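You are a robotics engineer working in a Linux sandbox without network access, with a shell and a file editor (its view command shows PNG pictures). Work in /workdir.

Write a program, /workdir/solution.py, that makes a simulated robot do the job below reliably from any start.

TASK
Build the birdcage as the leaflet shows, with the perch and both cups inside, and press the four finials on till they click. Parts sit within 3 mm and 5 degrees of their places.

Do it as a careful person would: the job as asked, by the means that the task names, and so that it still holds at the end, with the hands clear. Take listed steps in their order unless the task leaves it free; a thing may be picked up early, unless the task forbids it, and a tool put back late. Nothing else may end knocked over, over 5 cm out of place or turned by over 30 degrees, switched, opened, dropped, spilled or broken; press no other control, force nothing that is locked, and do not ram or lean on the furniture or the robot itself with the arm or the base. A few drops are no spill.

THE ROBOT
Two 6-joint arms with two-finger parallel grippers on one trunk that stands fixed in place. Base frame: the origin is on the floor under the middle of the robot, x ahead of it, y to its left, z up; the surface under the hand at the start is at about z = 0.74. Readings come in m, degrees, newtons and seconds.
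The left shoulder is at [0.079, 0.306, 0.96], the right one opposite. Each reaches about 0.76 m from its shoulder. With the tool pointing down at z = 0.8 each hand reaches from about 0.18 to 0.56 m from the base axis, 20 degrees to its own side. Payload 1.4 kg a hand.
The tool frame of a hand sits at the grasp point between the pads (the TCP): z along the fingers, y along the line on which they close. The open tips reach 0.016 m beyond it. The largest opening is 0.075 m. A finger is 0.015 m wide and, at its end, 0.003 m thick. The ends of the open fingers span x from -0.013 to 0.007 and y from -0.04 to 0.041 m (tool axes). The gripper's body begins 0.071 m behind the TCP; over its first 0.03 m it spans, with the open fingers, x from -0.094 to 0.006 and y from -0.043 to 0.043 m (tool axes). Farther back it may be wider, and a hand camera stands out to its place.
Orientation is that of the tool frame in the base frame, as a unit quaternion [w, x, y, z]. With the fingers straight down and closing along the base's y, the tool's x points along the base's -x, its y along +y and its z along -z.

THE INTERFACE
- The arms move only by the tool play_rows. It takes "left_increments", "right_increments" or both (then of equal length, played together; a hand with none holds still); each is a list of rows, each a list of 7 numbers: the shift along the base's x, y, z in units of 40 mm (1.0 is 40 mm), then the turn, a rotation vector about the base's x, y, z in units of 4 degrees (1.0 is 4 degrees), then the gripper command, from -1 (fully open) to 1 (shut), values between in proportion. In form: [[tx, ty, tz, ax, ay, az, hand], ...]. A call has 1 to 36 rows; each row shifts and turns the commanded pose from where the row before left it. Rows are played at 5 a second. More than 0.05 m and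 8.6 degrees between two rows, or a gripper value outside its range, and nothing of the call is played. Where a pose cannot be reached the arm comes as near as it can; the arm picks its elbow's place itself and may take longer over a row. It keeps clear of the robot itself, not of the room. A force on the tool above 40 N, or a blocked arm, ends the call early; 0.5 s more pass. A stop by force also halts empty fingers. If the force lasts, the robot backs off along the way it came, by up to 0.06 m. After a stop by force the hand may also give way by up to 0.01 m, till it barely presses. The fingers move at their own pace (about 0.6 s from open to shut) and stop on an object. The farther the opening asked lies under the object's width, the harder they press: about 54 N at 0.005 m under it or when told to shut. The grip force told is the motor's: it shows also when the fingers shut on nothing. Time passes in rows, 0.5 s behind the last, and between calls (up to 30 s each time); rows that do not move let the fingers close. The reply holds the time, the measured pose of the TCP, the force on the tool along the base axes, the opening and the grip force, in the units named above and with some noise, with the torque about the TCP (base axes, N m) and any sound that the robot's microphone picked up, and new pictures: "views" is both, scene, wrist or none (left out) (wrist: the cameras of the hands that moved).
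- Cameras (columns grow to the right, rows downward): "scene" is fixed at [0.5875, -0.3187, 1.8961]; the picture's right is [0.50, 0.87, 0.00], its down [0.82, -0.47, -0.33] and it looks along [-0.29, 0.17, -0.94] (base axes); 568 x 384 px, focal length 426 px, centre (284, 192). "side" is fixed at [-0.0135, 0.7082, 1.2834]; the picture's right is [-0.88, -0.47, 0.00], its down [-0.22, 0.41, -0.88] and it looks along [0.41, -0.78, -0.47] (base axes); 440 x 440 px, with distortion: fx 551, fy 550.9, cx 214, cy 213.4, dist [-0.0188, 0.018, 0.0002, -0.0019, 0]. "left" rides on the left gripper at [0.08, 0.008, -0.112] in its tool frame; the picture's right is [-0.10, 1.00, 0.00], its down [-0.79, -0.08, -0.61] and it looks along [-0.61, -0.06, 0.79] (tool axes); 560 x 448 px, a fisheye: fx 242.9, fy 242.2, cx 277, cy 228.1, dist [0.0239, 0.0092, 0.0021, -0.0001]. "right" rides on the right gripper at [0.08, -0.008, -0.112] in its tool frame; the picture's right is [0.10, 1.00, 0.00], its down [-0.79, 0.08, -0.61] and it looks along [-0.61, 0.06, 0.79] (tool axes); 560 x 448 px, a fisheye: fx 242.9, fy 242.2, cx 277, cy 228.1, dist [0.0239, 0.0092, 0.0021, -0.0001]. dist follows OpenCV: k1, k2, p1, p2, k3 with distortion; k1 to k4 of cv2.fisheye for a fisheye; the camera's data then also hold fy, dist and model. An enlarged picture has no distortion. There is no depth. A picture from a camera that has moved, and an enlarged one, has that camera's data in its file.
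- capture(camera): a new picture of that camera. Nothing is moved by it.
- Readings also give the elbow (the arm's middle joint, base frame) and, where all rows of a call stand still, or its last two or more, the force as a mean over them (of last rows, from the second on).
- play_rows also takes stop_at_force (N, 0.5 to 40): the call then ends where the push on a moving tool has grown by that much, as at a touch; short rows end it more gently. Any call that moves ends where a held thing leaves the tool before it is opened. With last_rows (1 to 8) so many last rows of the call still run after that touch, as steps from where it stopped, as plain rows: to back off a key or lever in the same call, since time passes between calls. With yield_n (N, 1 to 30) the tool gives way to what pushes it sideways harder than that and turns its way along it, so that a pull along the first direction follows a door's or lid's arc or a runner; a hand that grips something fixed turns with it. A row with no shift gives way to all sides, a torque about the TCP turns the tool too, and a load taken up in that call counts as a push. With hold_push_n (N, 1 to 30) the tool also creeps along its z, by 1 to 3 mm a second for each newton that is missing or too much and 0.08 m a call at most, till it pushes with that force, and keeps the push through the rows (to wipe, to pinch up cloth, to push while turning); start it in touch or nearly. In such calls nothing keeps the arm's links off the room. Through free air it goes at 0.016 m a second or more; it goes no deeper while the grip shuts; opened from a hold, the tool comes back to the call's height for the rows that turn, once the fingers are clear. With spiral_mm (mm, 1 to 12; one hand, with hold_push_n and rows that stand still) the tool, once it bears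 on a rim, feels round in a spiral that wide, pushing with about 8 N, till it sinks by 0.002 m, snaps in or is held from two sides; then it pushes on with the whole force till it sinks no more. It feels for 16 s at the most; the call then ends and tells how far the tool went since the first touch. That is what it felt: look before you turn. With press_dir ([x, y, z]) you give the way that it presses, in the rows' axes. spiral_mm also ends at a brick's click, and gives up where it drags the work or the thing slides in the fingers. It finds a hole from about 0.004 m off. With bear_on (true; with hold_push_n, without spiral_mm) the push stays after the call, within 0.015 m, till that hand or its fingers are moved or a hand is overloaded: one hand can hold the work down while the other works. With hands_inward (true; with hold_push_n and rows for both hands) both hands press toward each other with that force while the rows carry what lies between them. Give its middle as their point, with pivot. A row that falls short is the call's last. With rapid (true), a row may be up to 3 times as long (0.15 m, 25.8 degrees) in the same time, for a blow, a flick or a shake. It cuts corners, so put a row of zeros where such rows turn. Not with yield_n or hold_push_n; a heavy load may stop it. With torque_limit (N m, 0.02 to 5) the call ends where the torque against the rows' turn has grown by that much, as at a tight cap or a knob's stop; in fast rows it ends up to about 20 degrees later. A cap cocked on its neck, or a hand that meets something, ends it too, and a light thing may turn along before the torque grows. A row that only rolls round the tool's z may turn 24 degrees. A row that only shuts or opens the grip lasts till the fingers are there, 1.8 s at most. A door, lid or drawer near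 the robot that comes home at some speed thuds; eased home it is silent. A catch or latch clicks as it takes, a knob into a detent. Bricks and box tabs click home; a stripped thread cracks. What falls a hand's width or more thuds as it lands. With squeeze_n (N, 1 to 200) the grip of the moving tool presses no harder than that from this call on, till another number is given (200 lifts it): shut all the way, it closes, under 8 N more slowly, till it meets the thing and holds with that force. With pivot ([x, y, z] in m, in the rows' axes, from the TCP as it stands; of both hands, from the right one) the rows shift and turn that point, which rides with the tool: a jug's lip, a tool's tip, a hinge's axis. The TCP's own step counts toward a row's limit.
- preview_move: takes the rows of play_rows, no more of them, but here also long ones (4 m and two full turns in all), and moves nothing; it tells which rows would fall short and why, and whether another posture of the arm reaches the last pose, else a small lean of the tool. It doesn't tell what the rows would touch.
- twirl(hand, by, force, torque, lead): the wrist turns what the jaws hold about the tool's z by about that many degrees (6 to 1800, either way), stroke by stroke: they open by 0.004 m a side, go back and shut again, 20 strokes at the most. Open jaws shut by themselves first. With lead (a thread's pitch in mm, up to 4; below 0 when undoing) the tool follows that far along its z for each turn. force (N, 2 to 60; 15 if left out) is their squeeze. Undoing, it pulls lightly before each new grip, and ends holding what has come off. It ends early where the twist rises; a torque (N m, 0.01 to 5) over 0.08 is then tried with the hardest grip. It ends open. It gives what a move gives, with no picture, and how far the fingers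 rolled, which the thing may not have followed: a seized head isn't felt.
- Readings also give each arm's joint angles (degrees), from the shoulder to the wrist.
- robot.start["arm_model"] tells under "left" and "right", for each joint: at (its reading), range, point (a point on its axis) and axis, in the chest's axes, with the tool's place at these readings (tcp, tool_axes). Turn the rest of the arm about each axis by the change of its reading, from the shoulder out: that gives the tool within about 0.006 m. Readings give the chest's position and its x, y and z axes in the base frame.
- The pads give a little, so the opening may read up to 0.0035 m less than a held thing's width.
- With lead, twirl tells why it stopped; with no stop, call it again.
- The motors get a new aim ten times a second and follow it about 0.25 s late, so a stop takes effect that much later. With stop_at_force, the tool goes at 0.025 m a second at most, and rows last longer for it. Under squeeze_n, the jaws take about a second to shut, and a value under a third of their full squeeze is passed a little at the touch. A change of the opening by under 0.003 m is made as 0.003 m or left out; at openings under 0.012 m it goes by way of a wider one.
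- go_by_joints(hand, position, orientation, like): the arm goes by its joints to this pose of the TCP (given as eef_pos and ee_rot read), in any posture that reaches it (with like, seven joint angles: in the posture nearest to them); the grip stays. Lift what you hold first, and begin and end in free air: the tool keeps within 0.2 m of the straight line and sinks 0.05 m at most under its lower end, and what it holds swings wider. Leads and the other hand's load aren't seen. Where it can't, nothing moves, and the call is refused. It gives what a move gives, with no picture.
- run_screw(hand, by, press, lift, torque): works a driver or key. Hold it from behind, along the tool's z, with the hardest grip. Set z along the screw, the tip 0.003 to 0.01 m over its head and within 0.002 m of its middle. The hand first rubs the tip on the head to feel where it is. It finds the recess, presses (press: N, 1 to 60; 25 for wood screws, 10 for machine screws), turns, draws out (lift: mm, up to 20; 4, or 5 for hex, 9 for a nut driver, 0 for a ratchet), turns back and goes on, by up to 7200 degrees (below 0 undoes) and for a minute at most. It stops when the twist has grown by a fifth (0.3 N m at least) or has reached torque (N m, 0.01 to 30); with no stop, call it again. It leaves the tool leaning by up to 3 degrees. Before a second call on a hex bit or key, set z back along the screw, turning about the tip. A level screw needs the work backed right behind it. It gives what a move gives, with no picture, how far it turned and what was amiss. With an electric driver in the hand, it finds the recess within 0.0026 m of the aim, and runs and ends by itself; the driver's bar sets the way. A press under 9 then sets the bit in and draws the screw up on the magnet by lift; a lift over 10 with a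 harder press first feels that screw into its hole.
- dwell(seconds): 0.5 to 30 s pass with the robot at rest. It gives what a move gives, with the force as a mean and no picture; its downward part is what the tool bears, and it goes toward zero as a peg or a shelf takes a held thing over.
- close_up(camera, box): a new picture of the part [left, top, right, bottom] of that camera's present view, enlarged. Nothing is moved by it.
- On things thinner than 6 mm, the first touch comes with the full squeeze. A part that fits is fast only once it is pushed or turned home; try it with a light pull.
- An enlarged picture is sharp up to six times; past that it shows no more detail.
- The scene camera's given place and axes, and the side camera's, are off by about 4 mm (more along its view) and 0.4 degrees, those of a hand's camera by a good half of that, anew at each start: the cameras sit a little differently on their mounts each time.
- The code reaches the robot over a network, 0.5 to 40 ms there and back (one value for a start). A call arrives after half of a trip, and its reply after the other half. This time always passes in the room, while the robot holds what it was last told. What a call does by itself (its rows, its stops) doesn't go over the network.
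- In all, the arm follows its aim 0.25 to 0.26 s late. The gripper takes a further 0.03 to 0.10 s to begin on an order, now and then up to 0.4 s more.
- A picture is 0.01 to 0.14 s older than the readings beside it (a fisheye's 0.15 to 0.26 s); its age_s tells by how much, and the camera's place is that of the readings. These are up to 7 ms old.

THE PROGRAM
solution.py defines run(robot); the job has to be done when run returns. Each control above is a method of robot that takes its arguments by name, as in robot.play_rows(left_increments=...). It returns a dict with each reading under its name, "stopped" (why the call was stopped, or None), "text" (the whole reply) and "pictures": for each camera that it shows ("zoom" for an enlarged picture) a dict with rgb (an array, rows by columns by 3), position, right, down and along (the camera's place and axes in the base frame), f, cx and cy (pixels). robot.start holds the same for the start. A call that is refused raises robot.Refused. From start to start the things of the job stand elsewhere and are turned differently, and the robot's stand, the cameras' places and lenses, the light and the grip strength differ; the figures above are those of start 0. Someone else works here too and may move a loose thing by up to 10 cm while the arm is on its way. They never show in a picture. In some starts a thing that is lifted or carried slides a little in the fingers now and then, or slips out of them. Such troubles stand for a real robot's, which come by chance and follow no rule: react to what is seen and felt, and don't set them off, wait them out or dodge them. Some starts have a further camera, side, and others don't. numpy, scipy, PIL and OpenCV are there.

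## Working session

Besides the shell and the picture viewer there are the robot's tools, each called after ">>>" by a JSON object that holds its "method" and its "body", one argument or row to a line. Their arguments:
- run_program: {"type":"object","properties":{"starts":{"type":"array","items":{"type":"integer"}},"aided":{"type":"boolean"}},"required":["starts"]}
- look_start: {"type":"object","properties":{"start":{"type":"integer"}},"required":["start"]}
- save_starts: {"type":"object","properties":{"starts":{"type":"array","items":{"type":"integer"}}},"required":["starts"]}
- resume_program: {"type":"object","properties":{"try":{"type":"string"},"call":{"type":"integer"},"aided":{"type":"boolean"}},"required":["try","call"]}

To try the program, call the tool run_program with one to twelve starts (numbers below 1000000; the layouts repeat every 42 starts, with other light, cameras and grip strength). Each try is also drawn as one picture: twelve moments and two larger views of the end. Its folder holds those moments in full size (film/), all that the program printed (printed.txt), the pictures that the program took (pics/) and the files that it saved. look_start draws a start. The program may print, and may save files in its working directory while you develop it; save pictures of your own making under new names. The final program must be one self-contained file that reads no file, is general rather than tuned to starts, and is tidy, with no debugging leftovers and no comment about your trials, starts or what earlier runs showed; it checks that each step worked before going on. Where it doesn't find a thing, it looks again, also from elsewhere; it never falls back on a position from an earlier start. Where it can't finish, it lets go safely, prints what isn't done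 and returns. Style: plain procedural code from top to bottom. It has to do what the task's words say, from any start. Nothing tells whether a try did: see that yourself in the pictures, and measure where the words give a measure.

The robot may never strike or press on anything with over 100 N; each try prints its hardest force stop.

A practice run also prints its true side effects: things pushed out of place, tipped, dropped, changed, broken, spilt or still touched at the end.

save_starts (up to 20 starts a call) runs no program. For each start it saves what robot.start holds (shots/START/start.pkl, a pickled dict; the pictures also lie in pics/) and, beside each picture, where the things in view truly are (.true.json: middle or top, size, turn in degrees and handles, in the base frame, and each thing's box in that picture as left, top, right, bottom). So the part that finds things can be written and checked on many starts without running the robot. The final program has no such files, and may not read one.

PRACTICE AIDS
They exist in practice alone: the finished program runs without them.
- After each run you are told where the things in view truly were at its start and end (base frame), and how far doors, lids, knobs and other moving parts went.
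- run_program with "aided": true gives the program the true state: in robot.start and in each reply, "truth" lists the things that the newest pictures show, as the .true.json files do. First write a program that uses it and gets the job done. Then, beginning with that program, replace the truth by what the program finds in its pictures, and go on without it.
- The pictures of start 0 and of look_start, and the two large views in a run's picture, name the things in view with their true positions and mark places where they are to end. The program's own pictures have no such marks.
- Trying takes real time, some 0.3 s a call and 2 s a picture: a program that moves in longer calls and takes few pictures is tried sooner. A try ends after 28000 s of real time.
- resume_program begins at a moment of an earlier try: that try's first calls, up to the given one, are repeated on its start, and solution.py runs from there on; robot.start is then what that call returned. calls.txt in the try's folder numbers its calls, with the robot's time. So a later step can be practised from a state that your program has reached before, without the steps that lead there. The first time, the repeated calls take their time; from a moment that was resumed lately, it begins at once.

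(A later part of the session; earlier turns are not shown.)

```bash
cd /workdir && cp -r src src_040; awk '$1>1037 && $1<1240' runs/039_start149/dev.txt | grep -vE "PATH|CHECKPOINT|miss<g \['post|see_cage" | cut -c1-140 | head -120
```

```text
1037.1 #704 TAKE short panel 2 left 3.43 [ -8.   1. 145.  -9.   3.  -7.]>[-66.  31.  95.  22.  30. -41.] to [ 318. -126.  764.]/-15
1040.3 #706   fit 486 locate<glance ['short panel'] x1 share 0.64 n 569 [ 1.4  0.3 -0.1] [ 0.1 -0.3 -0.1]
1042.0 #708   fit 487 locate<glance ['short panel'] x1 share 0.85 n 127 [0.  1.3 0.5] [0.2 0.1 0.1]
1044.7 #710    SHUT 0.007 [-0.3 -0.6  0.5]
1046.6 #711 held 0.007 [-0.5 -0.6 -1.9]
1054.4 #714 WATCH False [-60. -30. 110.  70.  -0.   0.] eye [-146. -311.  352.]
1054.4 #715   fit 489 seen<see_load ['short panel'] x1 share 0.87 n 113 [ 1.2 -0.2 -1.8] [-0.2 -1.1  0.3]
1066.9 #727 TOUCH [  7.3 -14.9  -8.1] [-1.9 -1.8  0.5] F [-0.4 -1.5  5.7]
1066.9 #730   fit 492 seen<see_load ['short panel'] x2 share 0.72 n 151 [-8.9  2.6 -2.6] [0.8 2.9 0.3]
1066.9 #730 miss [ -2.98 -12.23  -0.  ] ['post 1'] [ -3.  -12.2  -0.2] [-1.   1.8  0.5] F [-0.4 -1.5  5.7]
1074.1 #736   fit 495 seen<see_load ['short panel'] x2 share 0.75 n 150 [-6.4  2.1  0.4] [ 0.8  2.6 -0.2]
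1074.1 #736 miss [-2.31  2.06 -0.  ] ['post 1'] [-2.3  2.1 -3. ] [-1.   0.5  0.7] F [ 1.1 -0.2  6.2]
1079.4 #741   fit 498 seen<see_load ['short panel'] x2 share 0.75 n 149 [-4.5  1.3 -0.5] [ 0.6  1.7 -0.2]
1079.4 #741 miss [-5.48  3.62 -0.  ] ['post 1'] [-5.5  3.6 -3.6] [-0.9 -0.   0.4] F [ 0.8 -1.7  6.2]
1084.3 #746   fit 501 seen<see_load ['short panel'] x2 share 0.72 n 149 [-5.8  2.5 -0.8] [ 1.   2.  -0.1]
1084.3 #746 miss [-8.01  4.84 -0.  ] ['post 1'] [-8.   4.8 -3.6] [0.3 0.7 0.4] F [ 1.4 -4.7  4. ]
1089.3 #751   fit 504 seen<see_load ['short panel'] x2 share 0.73 n 147 [-1.5  0.4 -0.3] [ 0.2  0.6 -0. ]
1089.3 #751 miss [-3.48  3.16 -0.  ] ['post 1'] [-3.5  3.2 -4.1] [-0.3 -0.2  0.1] F [-1.4  4.6  1.1]
1093.0 #753 IN [ 1.   0.3 -4.8] [-0.8 -0.9  0.3] F [ 0.4 -0.9  4.1]
1093.0 #755   fit 507 seen<see_load ['short panel'] x2 share 0.76 n 153 [-1.4  0.4 -0.4] [ 0.2  0.6 -0.2]
1093.0 #755 miss [-2.35  1.38  0.  ] ['post 2'] [-2.3  1.4  6.9] [-0.6 -0.3 -0. ] F [ 0.4 -0.9  4.1]
1099.6 #762   fit 510 seen<see_load ['short panel'] x2 share 0.51 n 149 [-4.3  1.1  0.7] [ 0.5  1.6 -0.4]
1099.6 #762   fit 511 seen<<genexpr> ['short panel'] x2 share 0.71 n 150 [-22.8   5.9  -0.9] [ 2.7 10.5 -0.7]
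1099.6 #762   fit 512 seen<<genexpr> ['short panel'] x2 share 0.72 n 152 [-24.1   6.4   1.4] [ 3.  11.4 -0.8]
1099.6 #762 SLID short panel 2 [-24.1   6.4   1.4] [ 3.  11.4 -0.8]
1099.6 #762 miss [-31.38  10.27   0.  ] ['post 2'] [-31.3  10.3   0.6] [1.1 8.3 1.1] F [1.4 0.4 7.6]
1106.2 #765 WATCH False [-60. -30. 110.  70.  -0.   0.] eye [-144. -310.  352.]
1106.2 #766   fit 515 seen<see_load ['short panel'] x1 share 0.34 n 49 [ 2.2  0.1 -1. ] [-0.5 -0.4 -1.1]
1106.2 #766   fit 516 seen<<genexpr> ['short panel'] x1 share 0.57 n 96 [16.5 -5.5 -5.8] [-3.2 -8.2 -0.4]
1106.2 #766   fit 517 seen<<genexpr> ['short panel'] x1 share 0.57 n 96 [16.3 -5.4 -5.9] [-3.2 -8.2 -0.4]
1106.2 #766 SLID short panel 2 [16.3 -5.4 -5.9] [-3.2 -8.2 -0.4]
1119.3 #779 TOUCH [-19.1  -2.9  -1.7] [1.  8.  0.1] F [ 0.4 -2.9  7.3]
1119.3 #782   fit 520 seen<see_load ['short panel'] x2 share 0.52 n 130 [-0.3 -0.  -0. ] [-0.1  0.1  0.2]
1119.3 #782   fit 521 seen<<genexpr> ['short panel'] x2 share 0.51 n 135 [-1.  -0.   1.3] [-0.1  1.   0.4]
1119.3 #782   fit 522 seen<<genexpr> ['short panel'] x2 share 0.50 n 129 [ 1.7 -0.9 -0.4] [-0.7 -0.6  0.6]
1119.3 #782 miss [-18.65  -3.57  -0.  ] ['post 1'] [-18.7  -3.6  -0.1] [0.9 8.1 0.7] F [ 0.4 -2.9  7.3]
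1126.0 #786 IN [-5.5  5.4 -6.2] [1.6 6.4 0.2] F [ 0.5 -0.6  1. ]
1126.0 #788   fit 528 seen<see_load ['short panel'] x2 share 0.64 n 138 [-1.2  0.3  0.8] [ 0.1  0.5 -0.2]
1126.0 #788 miss [-12.1    3.47  -0.  ] ['post 2'] [ -7.9   3.6 -10.3] [1.8 6.9 0.3] F [ 0.5 -0.6  1. ]
1128.8 #789 IN [  3.2   1.8 -11.9] [ 2.   6.6 -0.1] F [-1.3 -2.6  0.9]
1131.6 #791 !! play_rows stopped in row 4 (left hand): the force on the tool changed by as much as was asked; the commanded pose now lies on
1163.2 #827   fit 534 seen<see_load ['short panel'] x2 share 0.00 n 0 [0. 0. 0.] [-0.  0.  0.]
1163.2 #827   fit 535 seen<<genexpr> ['short panel'] x2 share 0.00 n 0 [0. 0. 0.] [-0.  0.  0.]
1163.2 #827   fit 536 seen<<genexpr> ['short panel'] x2 share 0.00 n 0 [0. 0. 0.] [-0.  0.  0.]
1163.2 #827 miss [-6.78  3.22  0.  ]  [-6.8  3.2 15.6] [ 0.5  4.1 -0.9] F [-4.2  2.3  9.6]
1174.1 #837   fit 541 seen<see_load ['short panel'] x2 share 0.00 n 0 [0. 0. 0.] [ 0.  0. -0.]
1174.1 #837   fit 542 seen<<genexpr> ['short panel'] x2 share 0.00 n 0 [0. 0. 0.] [ 0.  0. -0.]
1174.1 #837   fit 543 seen<<genexpr> ['short panel'] x2 share 0.00 n 0 [0. 0. 0.] [ 0.  0. -0.]
1174.1 #837 miss [-7.61  3.33  0.  ]  [-7.6  3.3 10.8] [-0.1 -0.2 -1.8] F [-5.9  3.6  8.8]
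1184.0 #846   fit 548 seen<see_load ['short panel'] x2 share 0.00 n 0 [0. 0. 0.] [-0. -0. -0.]
1184.0 #846   fit 549 seen<<genexpr> ['short panel'] x2 share 0.00 n 0 [0. 0. 0.] [-0. -0. -0.]
1184.0 #846   fit 550 seen<<genexpr> ['short panel'] x2 share 0.00 n 0 [0. 0. 0.] [-0. -0. -0.]
1184.0 #846 miss [-7.58  3.24  0.  ]  [-7.6  3.2 10.4] [-0.3 -0.5 -1.5] F [-4.9 -0.2  9.3]
1194.0 #855   fit 555 seen<see_load ['short panel'] x2 share 0.00 n 0 [0. 0. 0.] [ 0. -0.  0.]
1194.0 #855   fit 556 seen<<genexpr> ['short panel'] x2 share 0.00 n 0 [0. 0. 0.] [ 0. -0.  0.]
1194.0 #855   fit 557 seen<<genexpr> ['short panel'] x2 share 0.00 n 0 [0. 0. 0.] [ 0. -0.  0.]
1194.0 #855 miss [-7.6  3.1  0. ]  [-7.6  3.1 10.3] [-0.3 -0.4 -1.5] F [-4.5  1.4  8.5]
1199.0 #857 TROUBLE the short panel 2 does not go home
1206.1 #858 WATCH False [-60. -30. 110.  70.  -0.   0.] eye [-190. -295.  352.]
1206.1 #859   fit 562 seen<see_load ['short panel'] x1 share 0.62 n 97 [ 0.3 -0.8 -0. ] [-0.3 -0.1 -0.2]
1206.1 #859   fit 563 seen<<genexpr> ['short panel'] x1 share 0.66 n 101 [-1.7 -0.6 -0. ] [-0.3  0.8 -0.1]
1206.1 #859   fit 564 seen<<genexpr> ['short panel'] x1 share 0.65 n 101 [-1.8 -0.6 -0.1] [-0.3  0.9 -0.2]
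1219.6 #872 TOUCH [ -0.6  12.2 -16.8] [0.6 0.7 0.1] F [-0.2 -0.2  0.5]
1219.6 #873 TROUBLE the short panel 2 does not touch where it should
1230.8 #878   fit 569 locate<set_down ['rack'] x1 share 0.61 n 428 [-1.2  2.   0.4] [ 0.1  0.  -0. ]
1230.8 #878   fit 570 seen<see_load ['short panel'] x1 share 0.59 n 98 [-0.7 -0.1  0.4] [-0.1  0.3  0. ]
1230.8 #878   fit 571 seen<<genexpr> ['short panel'] x1 share 0.63 n 104 [-4.1 -0.2  2.2] [-0.1  2.3  0. ]
1230.8 #878   fit 572 seen<<genexpr> ['short panel'] x1 share 0.64 n 100 [-1.6 -0.2  0.3] [-0.1  0.7  0. ]
1233.2 #879 !! play_rows stopped in row 7 (left hand): the force on the tool passed its limit at 40 N (the readings are from after the stop)
1233.2 #879 TROUBLE the left arm was stopped: stopped in row 7 (left hand): the force on the tool passed its limit at 40 N (the readings are
1235.7 #882   fit 573 locate<set_down ['rack'] x1 share 0.69 n 272 [-0.1  0.3  0.6] [-0.  -0.2 -0. ]
1235.7 #882   fit 574 seen<see_load ['short panel'] x1 share 0.63 n 98 [-0.7 -0.3  0.3] [-0.2  0.3 -0. ]
```

```bash
cd /workdir && for d in runs/02[2-9]_start* runs/03[0-9]_start*; do [ -f $d/dev.txt ] && echo "$(basename $d) $(grep -c 'WATCH False' $d/dev.txt)/$(grep -c 'WATCH' $d/dev.txt) $(grep WORK $d/dev.txt | cut -c13-)"; done | grep -v " 0/0" | column -c 200; ls runs/039_start149/ck*
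```

```text
runs/039_start149/ck1019.pkl
runs/039_start149/ck117.pkl
runs/039_start149/ck1195.pkl
runs/039_start149/ck1252.pkl
runs/039_start149/ck1300.pkl
runs/039_start149/ck1346.pkl
runs/039_start149/ck1392.pkl
runs/039_start149/ck140.pkl
runs/039_start149/ck1436.pkl
runs/039_start149/ck152.pkl
runs/039_start149/ck187.pkl
runs/039_start149/ck210.pkl
runs/039_start149/ck233.pkl
runs/039_start149/ck258.pkl
runs/039_start149/ck288.pkl
runs/039_start149/ck326.pkl
runs/039_start149/ck363.pkl
runs/039_start149/ck37.pkl
runs/039_start149/ck403.pkl
runs/039_start149/ck441.pkl
runs/039_start149/ck489.pkl
runs/039_start149/ck531.pkl
runs/039_start149/ck574.pkl
runs/039_start149/ck60.pkl
runs/039_start149/ck642.pkl
runs/039_start149/ck699.pkl
runs/039_start149/ck91.pkl
runs/039_start149/ck910.pklbash: column: command not found
```

```bash
cd /workdir; wc -l src/*.py; grep -c "WATCH False" runs/*/dev.txt 2>/dev/null | grep -v ":0" | head -30
```

```text
    84 src/10_geometry.py
    14 src/15_colours.py
    79 src/20_shapes.py
   199 src/25_parts.py
   128 src/30_arms.py
   250 src/40_vision.py
   210 src/50_motion.py
   116 src/55_looking.py
   197 src/60_survey.py
    99 src/62_fallen.py
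    29 src/64_survey.py
   335 src/70_planning.py
   237 src/75_handling.py
   239 src/80_fitting.py
   131 src/90_job.py
  2347 total
runs/039_start149/dev.txt:6
```

```bash
cd /workdir; cat src/80_fitting.py
```

```text
# ---------------------------------------------------------------- fitting parts into the cage

SUNK = 4.2 * MM     # a point this far under the rim has entered its mouth


def nearest_post(point):
    return min(POSTS, key=lambda post: norm(PLACED[post][:3, 3] - point))


def entries_of(name, seat, sense=1):
    """How a part enters its seat: its pose on the floor at each mouth, its point that leads, the parts it meets.

    A part with several mouths to find is held at a slant, in either sense, so that it finds them one by one."""
    depth = grip_of(name)['depth']
    if name in PANELS:
        half = shape_of(name)['blocks'][0, 1, 0]
        corners, slant, inset = np.array([half * X, -half * X]), 0.009 / (2 * half) * Y, 0.8 * MM
    elif name == 'roof':
        corners, slant, inset = np.c_[sorted(CORNERS), np.zeros(4)] * MM, 2 * DEG * X - 2.9 * DEG * Y, 0
    else:
        lead = -depth * Z * (name in ['perch', *POSTS])
        return [(shift(depth * Z) @ seat, lead, [nearest_post(seat[:3, 3]), 'roof'] if name in FINIALS else [])]
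    return [(seat @ shift(depth * Z + corner - inset * unit(corner)) @ turn(sense * slant) @ shift(-corner), corner,
             [nearest_post(apply(seat, corner))]) for corner in sense * corners]


def height_over(hand, pose, point=(0, 0, 0)):
    """How far a point of the load is above where it would be at this pose on the floor."""
    return apply(load_pose(hand), point)[2] - apply(THINGS['floor'] @ pose, point)[2]


def see_cage(robot, eyes, point=None):
    """Find the cage with these hands' cameras, with close-ups of a point on it; gives the pictures."""
    cams = []
    for eye in eyes:
        views = [snapshot(robot, eye)]
        if point is not None:
            around = apply(THINGS['floor'], point) + 0.012 * np.vstack([np.eye(3), -np.eye(3)])
            views.append(enlarged(robot, eye, views[0], around))
        if cams:
            locate(eye, views, cage(), 0, 0.45)
        elif not locate(eye, views, cage(), 1.0, 0.33):
            lose('floor')
        cams += views
    return cams


def move_load(hand, way):
    """Correct where the load is taken to be."""
    arm = ARMS[hand]
    arm['gripped'] = inv(true_tool(hand)) @ shift(way) @ load_pose(hand)
    arm['load'] = (arm['load'][0], arm['gripped'])


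def feel_length(robot, hand, pose, point):
    """The load stands on the rim of its mouth: that tells how far it really reaches out of the fingers."""
    arm = ARMS[hand]
    see_cage(robot, [hand])
    if abs(height_over(hand, pose, point)) > 5 * MM:
        arm['load'] = (arm['load'][0], inv(arm['plan']['grasp']))
    if height_over(hand, pose, point) < -6 * MM:
        raise Trouble(f'the {arm["load"][0]} does not touch where it should')
    move_load(hand, -height_over(hand, pose, point) * Z)


def touch_rim(robot, hand, pose, point):
    """Lower the load a little beside its mouth till it touches."""
    beside = RNG.choice((-6.5, 6.5)) * MM * true_tool(hand)[:3, 1] * [1, 1, 0]
    line(robot, hand, shift(beside + 0.022 * Z) @ THINGS['floor'] @ pose @ inv(ARMS[hand]['load'][1]), 0.008)
    press_down(robot, hand, 0.03 + 7 * give(hand), 7)
    feel_length(robot, hand, pose, point)


def miss(robot, hand, eyes, pose, point, met):
    """Look how far sideways the load's leading point is off its mouth."""
    cams = see_cage(robot, eyes, apply(pose, point))
    mouth, felt = apply(THINGS['floor'] @ pose, point), height_over(hand, pose, point)
    see_load(hand, cams, 2.0 * (eyes != [hand]))
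    if eyes == [hand]:      # its own eye tells the direction of the point, and the touch has told its height
        view = cams[0]['T'][:3, 3] - apply(load_pose(hand), point)
        move_load(hand, view / view[2] * (felt - height_over(hand, pose, point)))
    if met:
        screens = bodies_of(name for name in cage() if name not in met) + load_bodies(hand)
        found = fit(cams, bodies_of(met), freedom(THINGS[met[0]], (0.4, 0.4, 0.3), (0.5, 0.5, 1)), screens)
        mouth = apply(found['move'], mouth) if found['share'] > 0.35 else mouth
    return (apply(load_pose(hand), point) - mouth) * [1, 1, 0]


def peck(robot, hand, pose, point, sideways, up, down):
    """Lift the load, move it sideways, turn it about its point to match the pose, and lower it again."""
    T = commanded(hand) @ ARMS[hand]['load'][1]
    T = shift(sideways) @ about(apply(T, point), rotation_of(THINGS['floor'] @ pose @ inv(T))) @ commanded(hand)
    heights = np.r_[up, np.linspace(up, up - down, int(down / 0.0017) + 2)]
    play(robot, hand, posture(hand, np.array([shift(h * Z) @ T for h in heights])))


def feel_in(robot, hand, eyes, pose, point, met):
    """Try again and again, looking at each miss, till the load's point sinks into its mouth.

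    Later tries stray on purpose, along the line on which the eyes are least to be trusted."""
    arm, name, watched, stray = ARMS[hand], ARMS[hand]['load'][0], eyes != [hand], np.zeros(3)
    across = unit(true_tool(hand)[:3, 1] * [1, 1, 0])
    unsure, outward = across if watched else np.cross(across, Z), (THINGS['floor'] @ pose)[:3, :3] @ unit(point)
    for attempt, amount in enumerate((0, 0, 0, 1, -1, 2, -2, 0, 3, -3, 1.5, -1.5, 0.5)):
        off = miss(robot, hand, eyes, pose, point, met)
        short = name in PANELS and off @ outward < -3 * MM
        if height_over(hand, pose, point) < -SUNK and norm(off) < 7 * MM and not short:
            return
        if height_over(hand, pose, point) < -0.015:
            break
        up = max(0.0025 - height_over(hand, pose, point), 0.003) + max(arm['force'][2], 0) * give(hand)
        borne = attempt or arm['force'][2] > 5
        if borne and watched:       # a push on one corner bends the wrist aside, so measure with it lifted off
            peck(robot, hand, pose, point, np.zeros(3), up + 0.002, 0.002)
            off, borne = miss(robot, hand, eyes, pose, point, met), False
        before, stray = stray, (amount * unsure + RNG.normal(size=3) * [1, 1, 0] * 0.04 * attempt) * MM
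        if borne:
            peck(robot, hand, pose, point, stray - before - 0.9 * (off - before), up, 0.007)
        else:
            peck(robot, hand, pose, point, stray - off, 0, np.clip(height_over(hand, pose, point) + 0.002, 0, 0.008))
        press_down(robot, hand, height_over(hand, pose, point) + 0.007, 7)
        if not watched and height_over(hand, pose, point) < -SUNK:
            return
        if not watched and height_over(hand, pose, point) > 2.5 * MM and arm['force'][2] > 7:
            feel_length(robot, hand, pose, point)
    raise Trouble(f'the {name} does not go in')


def slide_home(robot, hand, eye, seat):
    """Lower a part that has entered till it sits; where it sticks, ease it and line it up anew."""
    arm, name = ARMS[hand], ARMS[hand]['load'][0]
    near_enough = (6 if name in PANELS else 4.5 if name in CUPS else 3) * MM
    for _ in range(4):
        height = height_over(hand, seat)
        if name in PANELS + ['roof']:
            level = shift((height + commanded(hand)[2, 3] - true_tool(hand)[2, 3]) * Z) @ THINGS['floor'] @ seat
            nudge(robot, hand, level @ inv(commanded(hand) @ arm['load'][1]))
        if height > 0.02:
            nudge(robot, hand, shift((0.006 - height) * Z), 0.008, stop_at_force=14)
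        press_down(robot, hand, height_over(hand, seat) + 0.004 + 8 * give(hand), 8)
        if name != 'roof' and height_over(hand, seat) < near_enough:
            return
        sideways = -miss(robot, hand, [eye], seat, np.zeros(3), [])
        if height_over(hand, seat) < near_enough:
            return
        unload(robot, hand)
        peck(robot, hand, seat, np.zeros(3), sideways * min(1, 1.5 * MM / (norm(sideways) + 1e-9)), 0.003, 0.002)
    raise Trouble(f'the {name} does not go home')


def press_till_click(robot, hand, seat):
    """Press a finial straight down on its pin, harder and harder, till its catch is heard."""
    arm, lowest = ARMS[hand], true_tool(hand)[2, 3] - height_over(hand, seat) - 0.002
    press_down(robot, hand, true_tool(hand)[2, 3] - lowest, 4)
    start, height, clicked = commanded(hand), true_tool(hand)[2, 3], False
    for push in range(4, 60, 4):
        if clicked or arm['force'][2] > 33 or true_tool(hand)[2, 3] < lowest - 8 * give(hand):
            break
        clicked = 'snap' in arm['heard']
        sunk = posture(hand, shift((true_tool(hand)[2, 3] - height) * Z) @ start)
        if play(robot, hand, [sunk - push * levers(hand) / STIFFNESS] * 2):
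            break
    play(robot, hand, [posture(hand, shift((true_tool(hand)[2, 3] - height) * Z) @ start)] * 2)
    if 'snap' not in arm['heard']:
        raise Trouble(f'the {arm["load"][0]} does not click')


def watch(robot, hand, seat):
    """Have the free hand look at the top of the cage from the side, best face on to a seat; false if it cannot."""
    eye, (name, held), goal = other(hand), ARMS[hand]['load'], THINGS['floor'] @ seat
    middle = apply(THINGS['floor'], (0, 0, 0.15))
    options = viewpoints(eye, (middle + goal[:3, 3] * [1, 1, 0] + middle * [0, 0, 1]) / 2, (0.17, 0.21, 0.25, 0.3),
                         0.04, (30, 45, 60, 75))
    lowered = arm_bodies(hand, posture(hand, goal @ inv(held)))
    options = options[room_for(eye, options, WIDEST, lowered) > 0.04] if len(options) else options
    if not len(options):
        return False
    places = (true_tool(eye, options) @ ARMS[eye]['mount'])[:, :3, 3]
    mouths = np.array([apply(THINGS['floor'] @ pose, point) for pose, point, _ in entries_of(name, seat)])
    screens = lowered + [PLATFORM] + bodies_of(thing for thing in THINGS if thing not in cage())
    view = unit(places - mouths.mean(0))
    score = np.minimum(leeway(options), 0.4) - 2 * norm(places - middle) - 0.15 * np.abs(options[:, 5])
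    score -= np.abs(view[:, 2] - 0.45) + [hidden(lens, mouths, screens).mean() for lens in places]
    score += (name in PANELS) * np.minimum(np.abs(view @ goal[:3, 1]), 0.75)
    travel(robot, eye, options[np.argmax(score + RNG.normal(size=len(score)) * 0.02)])
    return True


def check_seat(robot, eye, name):
    """Look whether a part that was let go is in its seat; if not, it counts as loose again."""
    cams = see_cage(robot, [eye])
    screens = bodies_of(part for part in cage() if part != name)
    middle = corners_of(bodies_of([name])).mean(0)
    near = fit(cams, bodies_of([name]), freedom(shift(middle), (1, 1, 1.5), (0.7, 0.7, 1)), screens)
    if near['count'] < 25 or near['share'] > 0.5:
        return
    wide = freedom(shift(middle), (2, 2, 4), (7, 7, 3))
    far = max((fit(cams, bodies_of([name]), wide, screens) for _ in range(3)), key=lambda found: found['share'])
    way = np.maximum(apply(far['move'], middle) - middle, [-1, -1, 0])      # it cannot have sunk
    off = norm(way) > 6 * MM or norm(rotation_of(far['move'])) > 5 * DEG
    if off and far['share'] > max(near['share'] + 0.2, 0.5) or near['share'] < 0.25 and (off or far['share'] < 0.35):
        del PLACED[name]
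        FALLEN.add(name)
        THINGS[name] = far['move'] @ THINGS[name]
        if far['share'] <= 0.5:
            del THINGS[name]
        raise Trouble(f'the {name} does not sit right')


def fit_load(robot, hand, seat):
    """Bring the load to its seat, which is given on the floor, and fit it there.

    A hand sees a panel edge on, and the roof hides the cage from it, so for these the other hand watches."""
    arm, name, eyes = ARMS[hand], ARMS[hand]['load'][0], [hand]
    travel(robot, hand, posture(hand, shift(approach_of(name) * Z) @ THINGS['floor'] @ seat @ inv(arm['load'][1])))
    if name in PANELS + ['roof'] and watch(robot, hand, seat):
        eyes = [other(hand)] + [hand] * (name in PANELS)
    if hand not in eyes:
        see_load(hand, [snapshot(robot, hand)])
    see_load(hand, see_cage(robot, eyes), 3.5 * (eyes != [hand]))
    above = shift((0.027 if name in PANELS else 0.007) * Z) @ THINGS['floor']
    entries = max((entries_of(name, seat, sense) for sense in (1, -1)),
                  key=lambda entries: leeway(posture(hand, above @ entries[0][0] @ inv(arm['load'][1]))))
    if eyes == [hand]:
        touch_rim(robot, hand, *entries[0][:2])
    else:
        line(robot, hand, above @ entries[0][0] @ inv(arm['load'][1]), 0.008)
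    arm['heard'] = ''
    for entry in entries:
        feel_in(robot, hand, eyes, *entry)
    if name in FINIALS:
        press_till_click(robot, hand, seat)
    else:
        slide_home(robot, hand, eyes[0], seat)
    let_go(robot, hand, THINGS['floor'] @ seat)
    PLACED[name] = seat
    check_seat(robot, eyes[0], name)
```

```bash
cd /workdir; cat src/55_looking.py; cat my/g6.py; cat src/90_job.py
```

```text
# ---------------------------------------------------------------- looking with a hand's camera

def enlarged(robot, name, cam, points):
    """A close-up of a camera's view that holds these points."""
    pixels = project(cam, points)
    rows, columns = cam['rgb'].shape[:2]
    aspect, least = (np.array([columns / rows, 1]), 26) if name == 'scene' else (np.ones(2), 42)
    half = min(max((np.ptp(pixels, axis=0) / aspect).max() / 2 + 6, least), rows / 2.7) * aspect
    middle = np.clip((pixels.min(0) + pixels.max(0)) / 2, half, [columns, rows] - half)
    reply = robot.close_up(camera=name, box=[int(v) for v in (*(middle - half), *(middle + half))])
    return dict(camera(reply['pictures']['zoom']), T=cam['T'], screens=cam['screens'])


def corners_of(bodies):
    return np.vstack([apply(T, s['corners']) for part, T in bodies for s in part['solids']])


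def mount(hand, cams):
    """Give pictures of a hand the camera's true place, and the fingers and other arm as screens."""
    arm, tool = ARMS[hand], true_tool(hand)
    fingers = dict(finger_shape(arm['opening'] / MM / 2), blur=1.5 * MM)
    for cam in cams:
        cam.update(T=tool @ arm['mount'], screens=[(fingers, tool)] + arm_bodies(other(hand)))
    return cams


def snapshot(robot, hand):
    cam = camera(robot.capture(camera=hand)['pictures'][hand])
    ARMS[hand]['read'] = cam['T'] @ inv(ARMS[hand]['told mount'])
    return mount(hand, [cam])[0]


def find_mount(hand, picture):
    """Where a hand's camera really sits, from the open fingers in its picture."""
    arm, cam = ARMS[hand], camera(picture)
    arm['told mount'] = cam['T'] = inv(arm['read']) @ cam['T']
    fits = [fit([cam], [(finger_shape(37.45), np.eye(4))], freedom(cam['T'], [2.5] * 3, [0.25] * 3)) for _ in range(3)]
    arm['mount'] = inv(max(fits, key=lambda f: f['share'])['move']) @ cam['T']


def error_slopes(hand):
    """The twist of the true tool for a unit of each error."""
    e, back = ARMS[hand]['error'], inv(true_tool(hand))
    moves = [true_tool(hand, error=e + 1e-6 * step) @ back for step in np.eye(len(e))]
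    return np.array([np.r_[T[:3, 3], T[2, 1], T[0, 2], T[1, 0]] for T in moves]).T / 1e-6


def forget_nearby(hand):
    """What was learnt about the error nearby fades as the arm moves on."""
    arm, q = ARMS[hand], joints(hand, ARMS[hand]['read'])
    keep = np.r_[np.ones(18), [np.exp(-norm(q - arm['looked from']) - 0.01)] * 6]
    arm['error'] = arm['error'] * keep
    arm['doubt'] = arm['doubt'] * np.outer(keep, keep) + np.diag((1 - keep ** 2) * ERROR_SPREAD ** 2)
    arm['looked from'] = q


def locate(hand, cams, names, slack, least=0.4):
    """Fit things to a hand's pictures, and share the correction between the arm's errors and their place.

    Slack is how far (mm) the things may have slid on the table, all together."""
    arm = ARMS[hand]
    forget_nearby(hand)
    mount(hand, cams)
    bodies, slopes = bodies_of(names), error_slopes(hand)
    middle = corners_of(bodies).mean(0)
    size = norm((corners_of(bodies) - middle)[:, :2]).max()
    own = freedom(shift(middle), (slack, slack, 0), (0, 0, min(slack * MM / size / DEG, 15)))
    spread = slopes @ arm['doubt'] @ slopes.T + own.T @ own
    twists = np.linalg.cholesky(spread).T
    screens = [PLATFORM] + bodies_of(name for name in THINGS if name not in names)
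    screens += load_bodies(hand) + load_bodies(other(hand))
    found = fit(cams, bodies, twists, screens)
    for scale in (1.6, 3, 2.2):
        wider = fit(cams, bodies, twists * scale, screens) if found['share'] < 0.6 else found
        found = wider if wider['share'] > found['share'] + 0.015 * scale else found
    if found['share'] < least:
        return False
    seen = np.linalg.solve(spread, found['twist'])
    slid = twist(own.T @ own @ seen)
    tool = slid @ inv(found['move']) @ true_tool(hand)
    gain = arm['doubt'] @ slopes.T @ inv(spread)
    arm['error'] = arm['error'] - arm['doubt'] @ slopes.T @ seen
    arm['doubt'] = arm['doubt'] - gain @ (spread - found['unsure'].T @ found['unsure']) @ gain.T
    for _ in range(2):
        rest = inv(true_tool(hand)) @ tool
        arm['error'][18:] += np.r_[rest[:3, 3], rotation_of(rest)]
    for name in names:
        THINGS[name] = slid @ THINGS[name]
    mount(hand, cams)
    return True


def viewpoints(hand, point, distances, room, tilts=(-15, 0, 15, 30, 45)):
    """Clear postures from which the hand looks at a point."""
    poses = [shift(point) @ pointing(yaw, tilt) @ shift(0, 0, -d) for yaw in np.arange(24) * 15 * DEG
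             for tilt in np.array(tilts) * DEG for d in distances]
    q = posture(hand, np.array(poses))
    q = q[leeway(q) > 10 * DEG]
    return q[room_for(hand, q, WIDEST, surroundings(hand)) > room] if len(q) else q


def calibrate(robot, hand, sights):
    """Learn an arm's errors by looking at things whose places are known, from postures far apart."""
    used = []
    for names, slack in sights:
        options = viewpoints(hand, corners_of(bodies_of(names)).mean(0), (0.15, 0.2, 0.25), 0.045)
        options = options[np.abs(options[:, 5]) < 75 * DEG]
        if len(options):
            apart = np.min([norm((options - q) * [1, 1, 1, 1, 1, 0.5]) for q in used], 0) if used else leeway(options)
            travel(robot, hand, options[apart.argmax()])
            if locate(hand, [snapshot(robot, hand)], names, slack):
                used.append(aimed(hand))
    if not used:
        lose('floor')


exec(open('/workdir/tools/dev.py').read())
def load(run,n):
    for k,v in pickle.load(open(f'/workdir/runs/{run}/ck{n}.pkl','rb')).items():
        if k in globals(): globals()[k].clear(); (globals()[k].update if isinstance(v,(dict,set)) else globals()[k].extend)(v)
if __name__=='__main__':
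  for run,n,name in (('034_start131',690,'post 4'),('034_start9',656,'post 1')):
    load(run,n); T=THINGS[name]; print(T.round(3), apply(T,middle_of(name)), len(SPOILT))
    g=grasps_of(name,T); hand='left'
    e=ease(hand,T@g,HOVER); ok=e>-5; print(len(g),ok.sum(),e[ok].round(2))
    ro=roominess(hand,T@g[ok],HOVER,grip_of(name)['opening'],obstacles()); print(ro.round(2))
    print('table room',(room_for(hand,posture(hand,T@g[ok]),grip_of(name)['opening'],[TABLE_TOP])/MM).round(0))
    t=time.time(); p=plan_upright(name); print(p and (p['score'],p['goal'].round(2)),time.time()-t)
# ---------------------------------------------------------------- the job

STEPS = [CUPS, ['perch'], POSTS, PANELS[:3], ['door panel'], ['roof'], FINIALS]


def learn_arms(robot):
    rack = ['rack', *IN_RACK]
    for hand, sights in (('right', [['floor'], ['roof'], ['floor']]), ('left', [['floor'], rack, rack, ['floor']])):
        park(robot, other(hand))
        calibrate(robot, hand, [(names, 2) for names in sights])


def deliver(robot, hand):
    """Bring a hand's load where its plan says; after three failures, back to where it came from."""
    plan = ARMS[hand]['plan']
    plan['tries'] += 1
    if plan['tries'] > 3:
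        put_down(robot, hand, plan['start'])
    elif 'seat' in plan:
        fit_load(robot, hand, plan['seat'])
    else:
        put_down(robot, hand, plan['goal'])


def carry_out(robot, plan):
    if plan['name'] in racked():
        BEFORE[plan['name']] = from_above(robot)
    SPOILT.append(THINGS[plan['name']] @ plan['grasp'])
    take(robot, plan)
    deliver(robot, plan['hand'])
    SPOILT.pop()


def lay_floor(robot, goal, moves):
    """One move toward laying the floor at its place, with the small parts standing clear; true when it is so."""
    names = [name for name in moves if moves[name] < 5 and awkward(name, goal)]
    plan = next(filter(None, (plan_aside(name, goal) for name in names)), None)
    if plan:
        moves[plan['name']] += 1
    elif norm(THINGS['floor'][:3, 3] - goal[:3, 3]) < 0.012 and angle(THINGS['floor'][:3, 0], goal[:3, 0]) < 6 * DEG:
        return True
    else:
        survey(robot, anew=True)
        if any(moves[name] < 5 and awkward(name, goal) and name not in names for name in moves):
            return False
        plan = plan_floor(goal) or plan_pull(goal)
    if not plan:
        raise Trouble('the floor cannot be brought to its place')
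    (pull_floor if 'hook' in plan else carry_out)(robot, plan)
    return False


def plan_small(name):
    """Fit a cup or a finial or, where that cannot be done from where it is, move it."""
    floor = THINGS['floor']
    goals = floor @ np.vstack(SEATS[kind_of(name)][free_seats(name)])
    plan = None if lies(name) else plan_move(name, goals, approach_of(name))
    return dict(plan, seat=inv(floor) @ plan['goal']) if plan else plan_aside(name, floor)


def plans_for(names):
    """Moves toward fitting these parts of the rack, best first: what has fallen is set upright when there is room."""
    def fittings(names):
        return [dict(plan, seat=inv(THINGS['floor']) @ plan['goal']) for plan in rehearse(names, {})]

    leaning = [name for name in tumbled() if angle(THINGS[name][:3, 2], Z) > 12 * DEG]
    yield from map(plan_upright, leaning)
    yield from fittings([name for name in names if name not in leaning])
    yield from map(plan_upright, [name for name in tumbled() if name not in leaning])
    yield from fittings([name for name in names if name not in FALLEN])


def add_one(robot, step):
    """One move toward fitting these parts; true when all of them are in."""
    names = [name for name in step if name not in PLACED]
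    if not names:
        return True
    plans = plans_for(names) if names[0] in IN_RACK else map(plan_small, sorted(names, key=lies, reverse=True))
    plan = next(filter(None, plans), None)
    if not plan:
        raise Trouble('out of reach: ' + ', '.join(names))
    carry_out(robot, plan)
    return False


def persist(robot, action, *arguments):
    """Repeat an action till it gives a result; after a mishap, back off, look round and finish what was begun."""
    mishaps = 0
    for _ in range(40):
        try:
            for hand in ARMS if mishaps else []:
                draw_back(robot, hand)
            survey(robot)
            for hand in [hand for hand in ARMS if ARMS[hand]['load']]:
                deliver(robot, hand)
                survey(robot)
            result = action(robot, *arguments)
            if result is not False:
                return result
            mishaps = 0
        except (Trouble, robot.Refused, np.linalg.LinAlgError) as trouble:
            mishaps += 1
            if mishaps > 6:
                raise Trouble(str(trouble))
    raise Trouble('the work makes no headway')


def withdraw(robot):
    """Put back whatever the hands still hold, and take them clear."""
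    for hand, arm in ARMS.items():
        for _ in range(3):
            with contextlib.suppress(Trouble, robot.Refused):
                draw_back(robot, hand)
                if arm['load']:
                    set_down(robot, hand, arm['plan']['start'])
                park(robot, hand)
                break


def run(robot):
    wake(robot)
    try:
        persist(robot, learn_arms)
        persist(robot, lay_floor, work_place(), dict.fromkeys(FINIALS + CUPS, 0))
        for step in STEPS:
            persist(robot, add_one, step)
    except Exception as trouble:        # whatever it was, the hands are to end empty and clear
        print(f'Given up: {trouble}. Not fitted:', ', '.join(name for name in sum(STEPS, []) if name not in PLACED))
    withdraw(robot)
```

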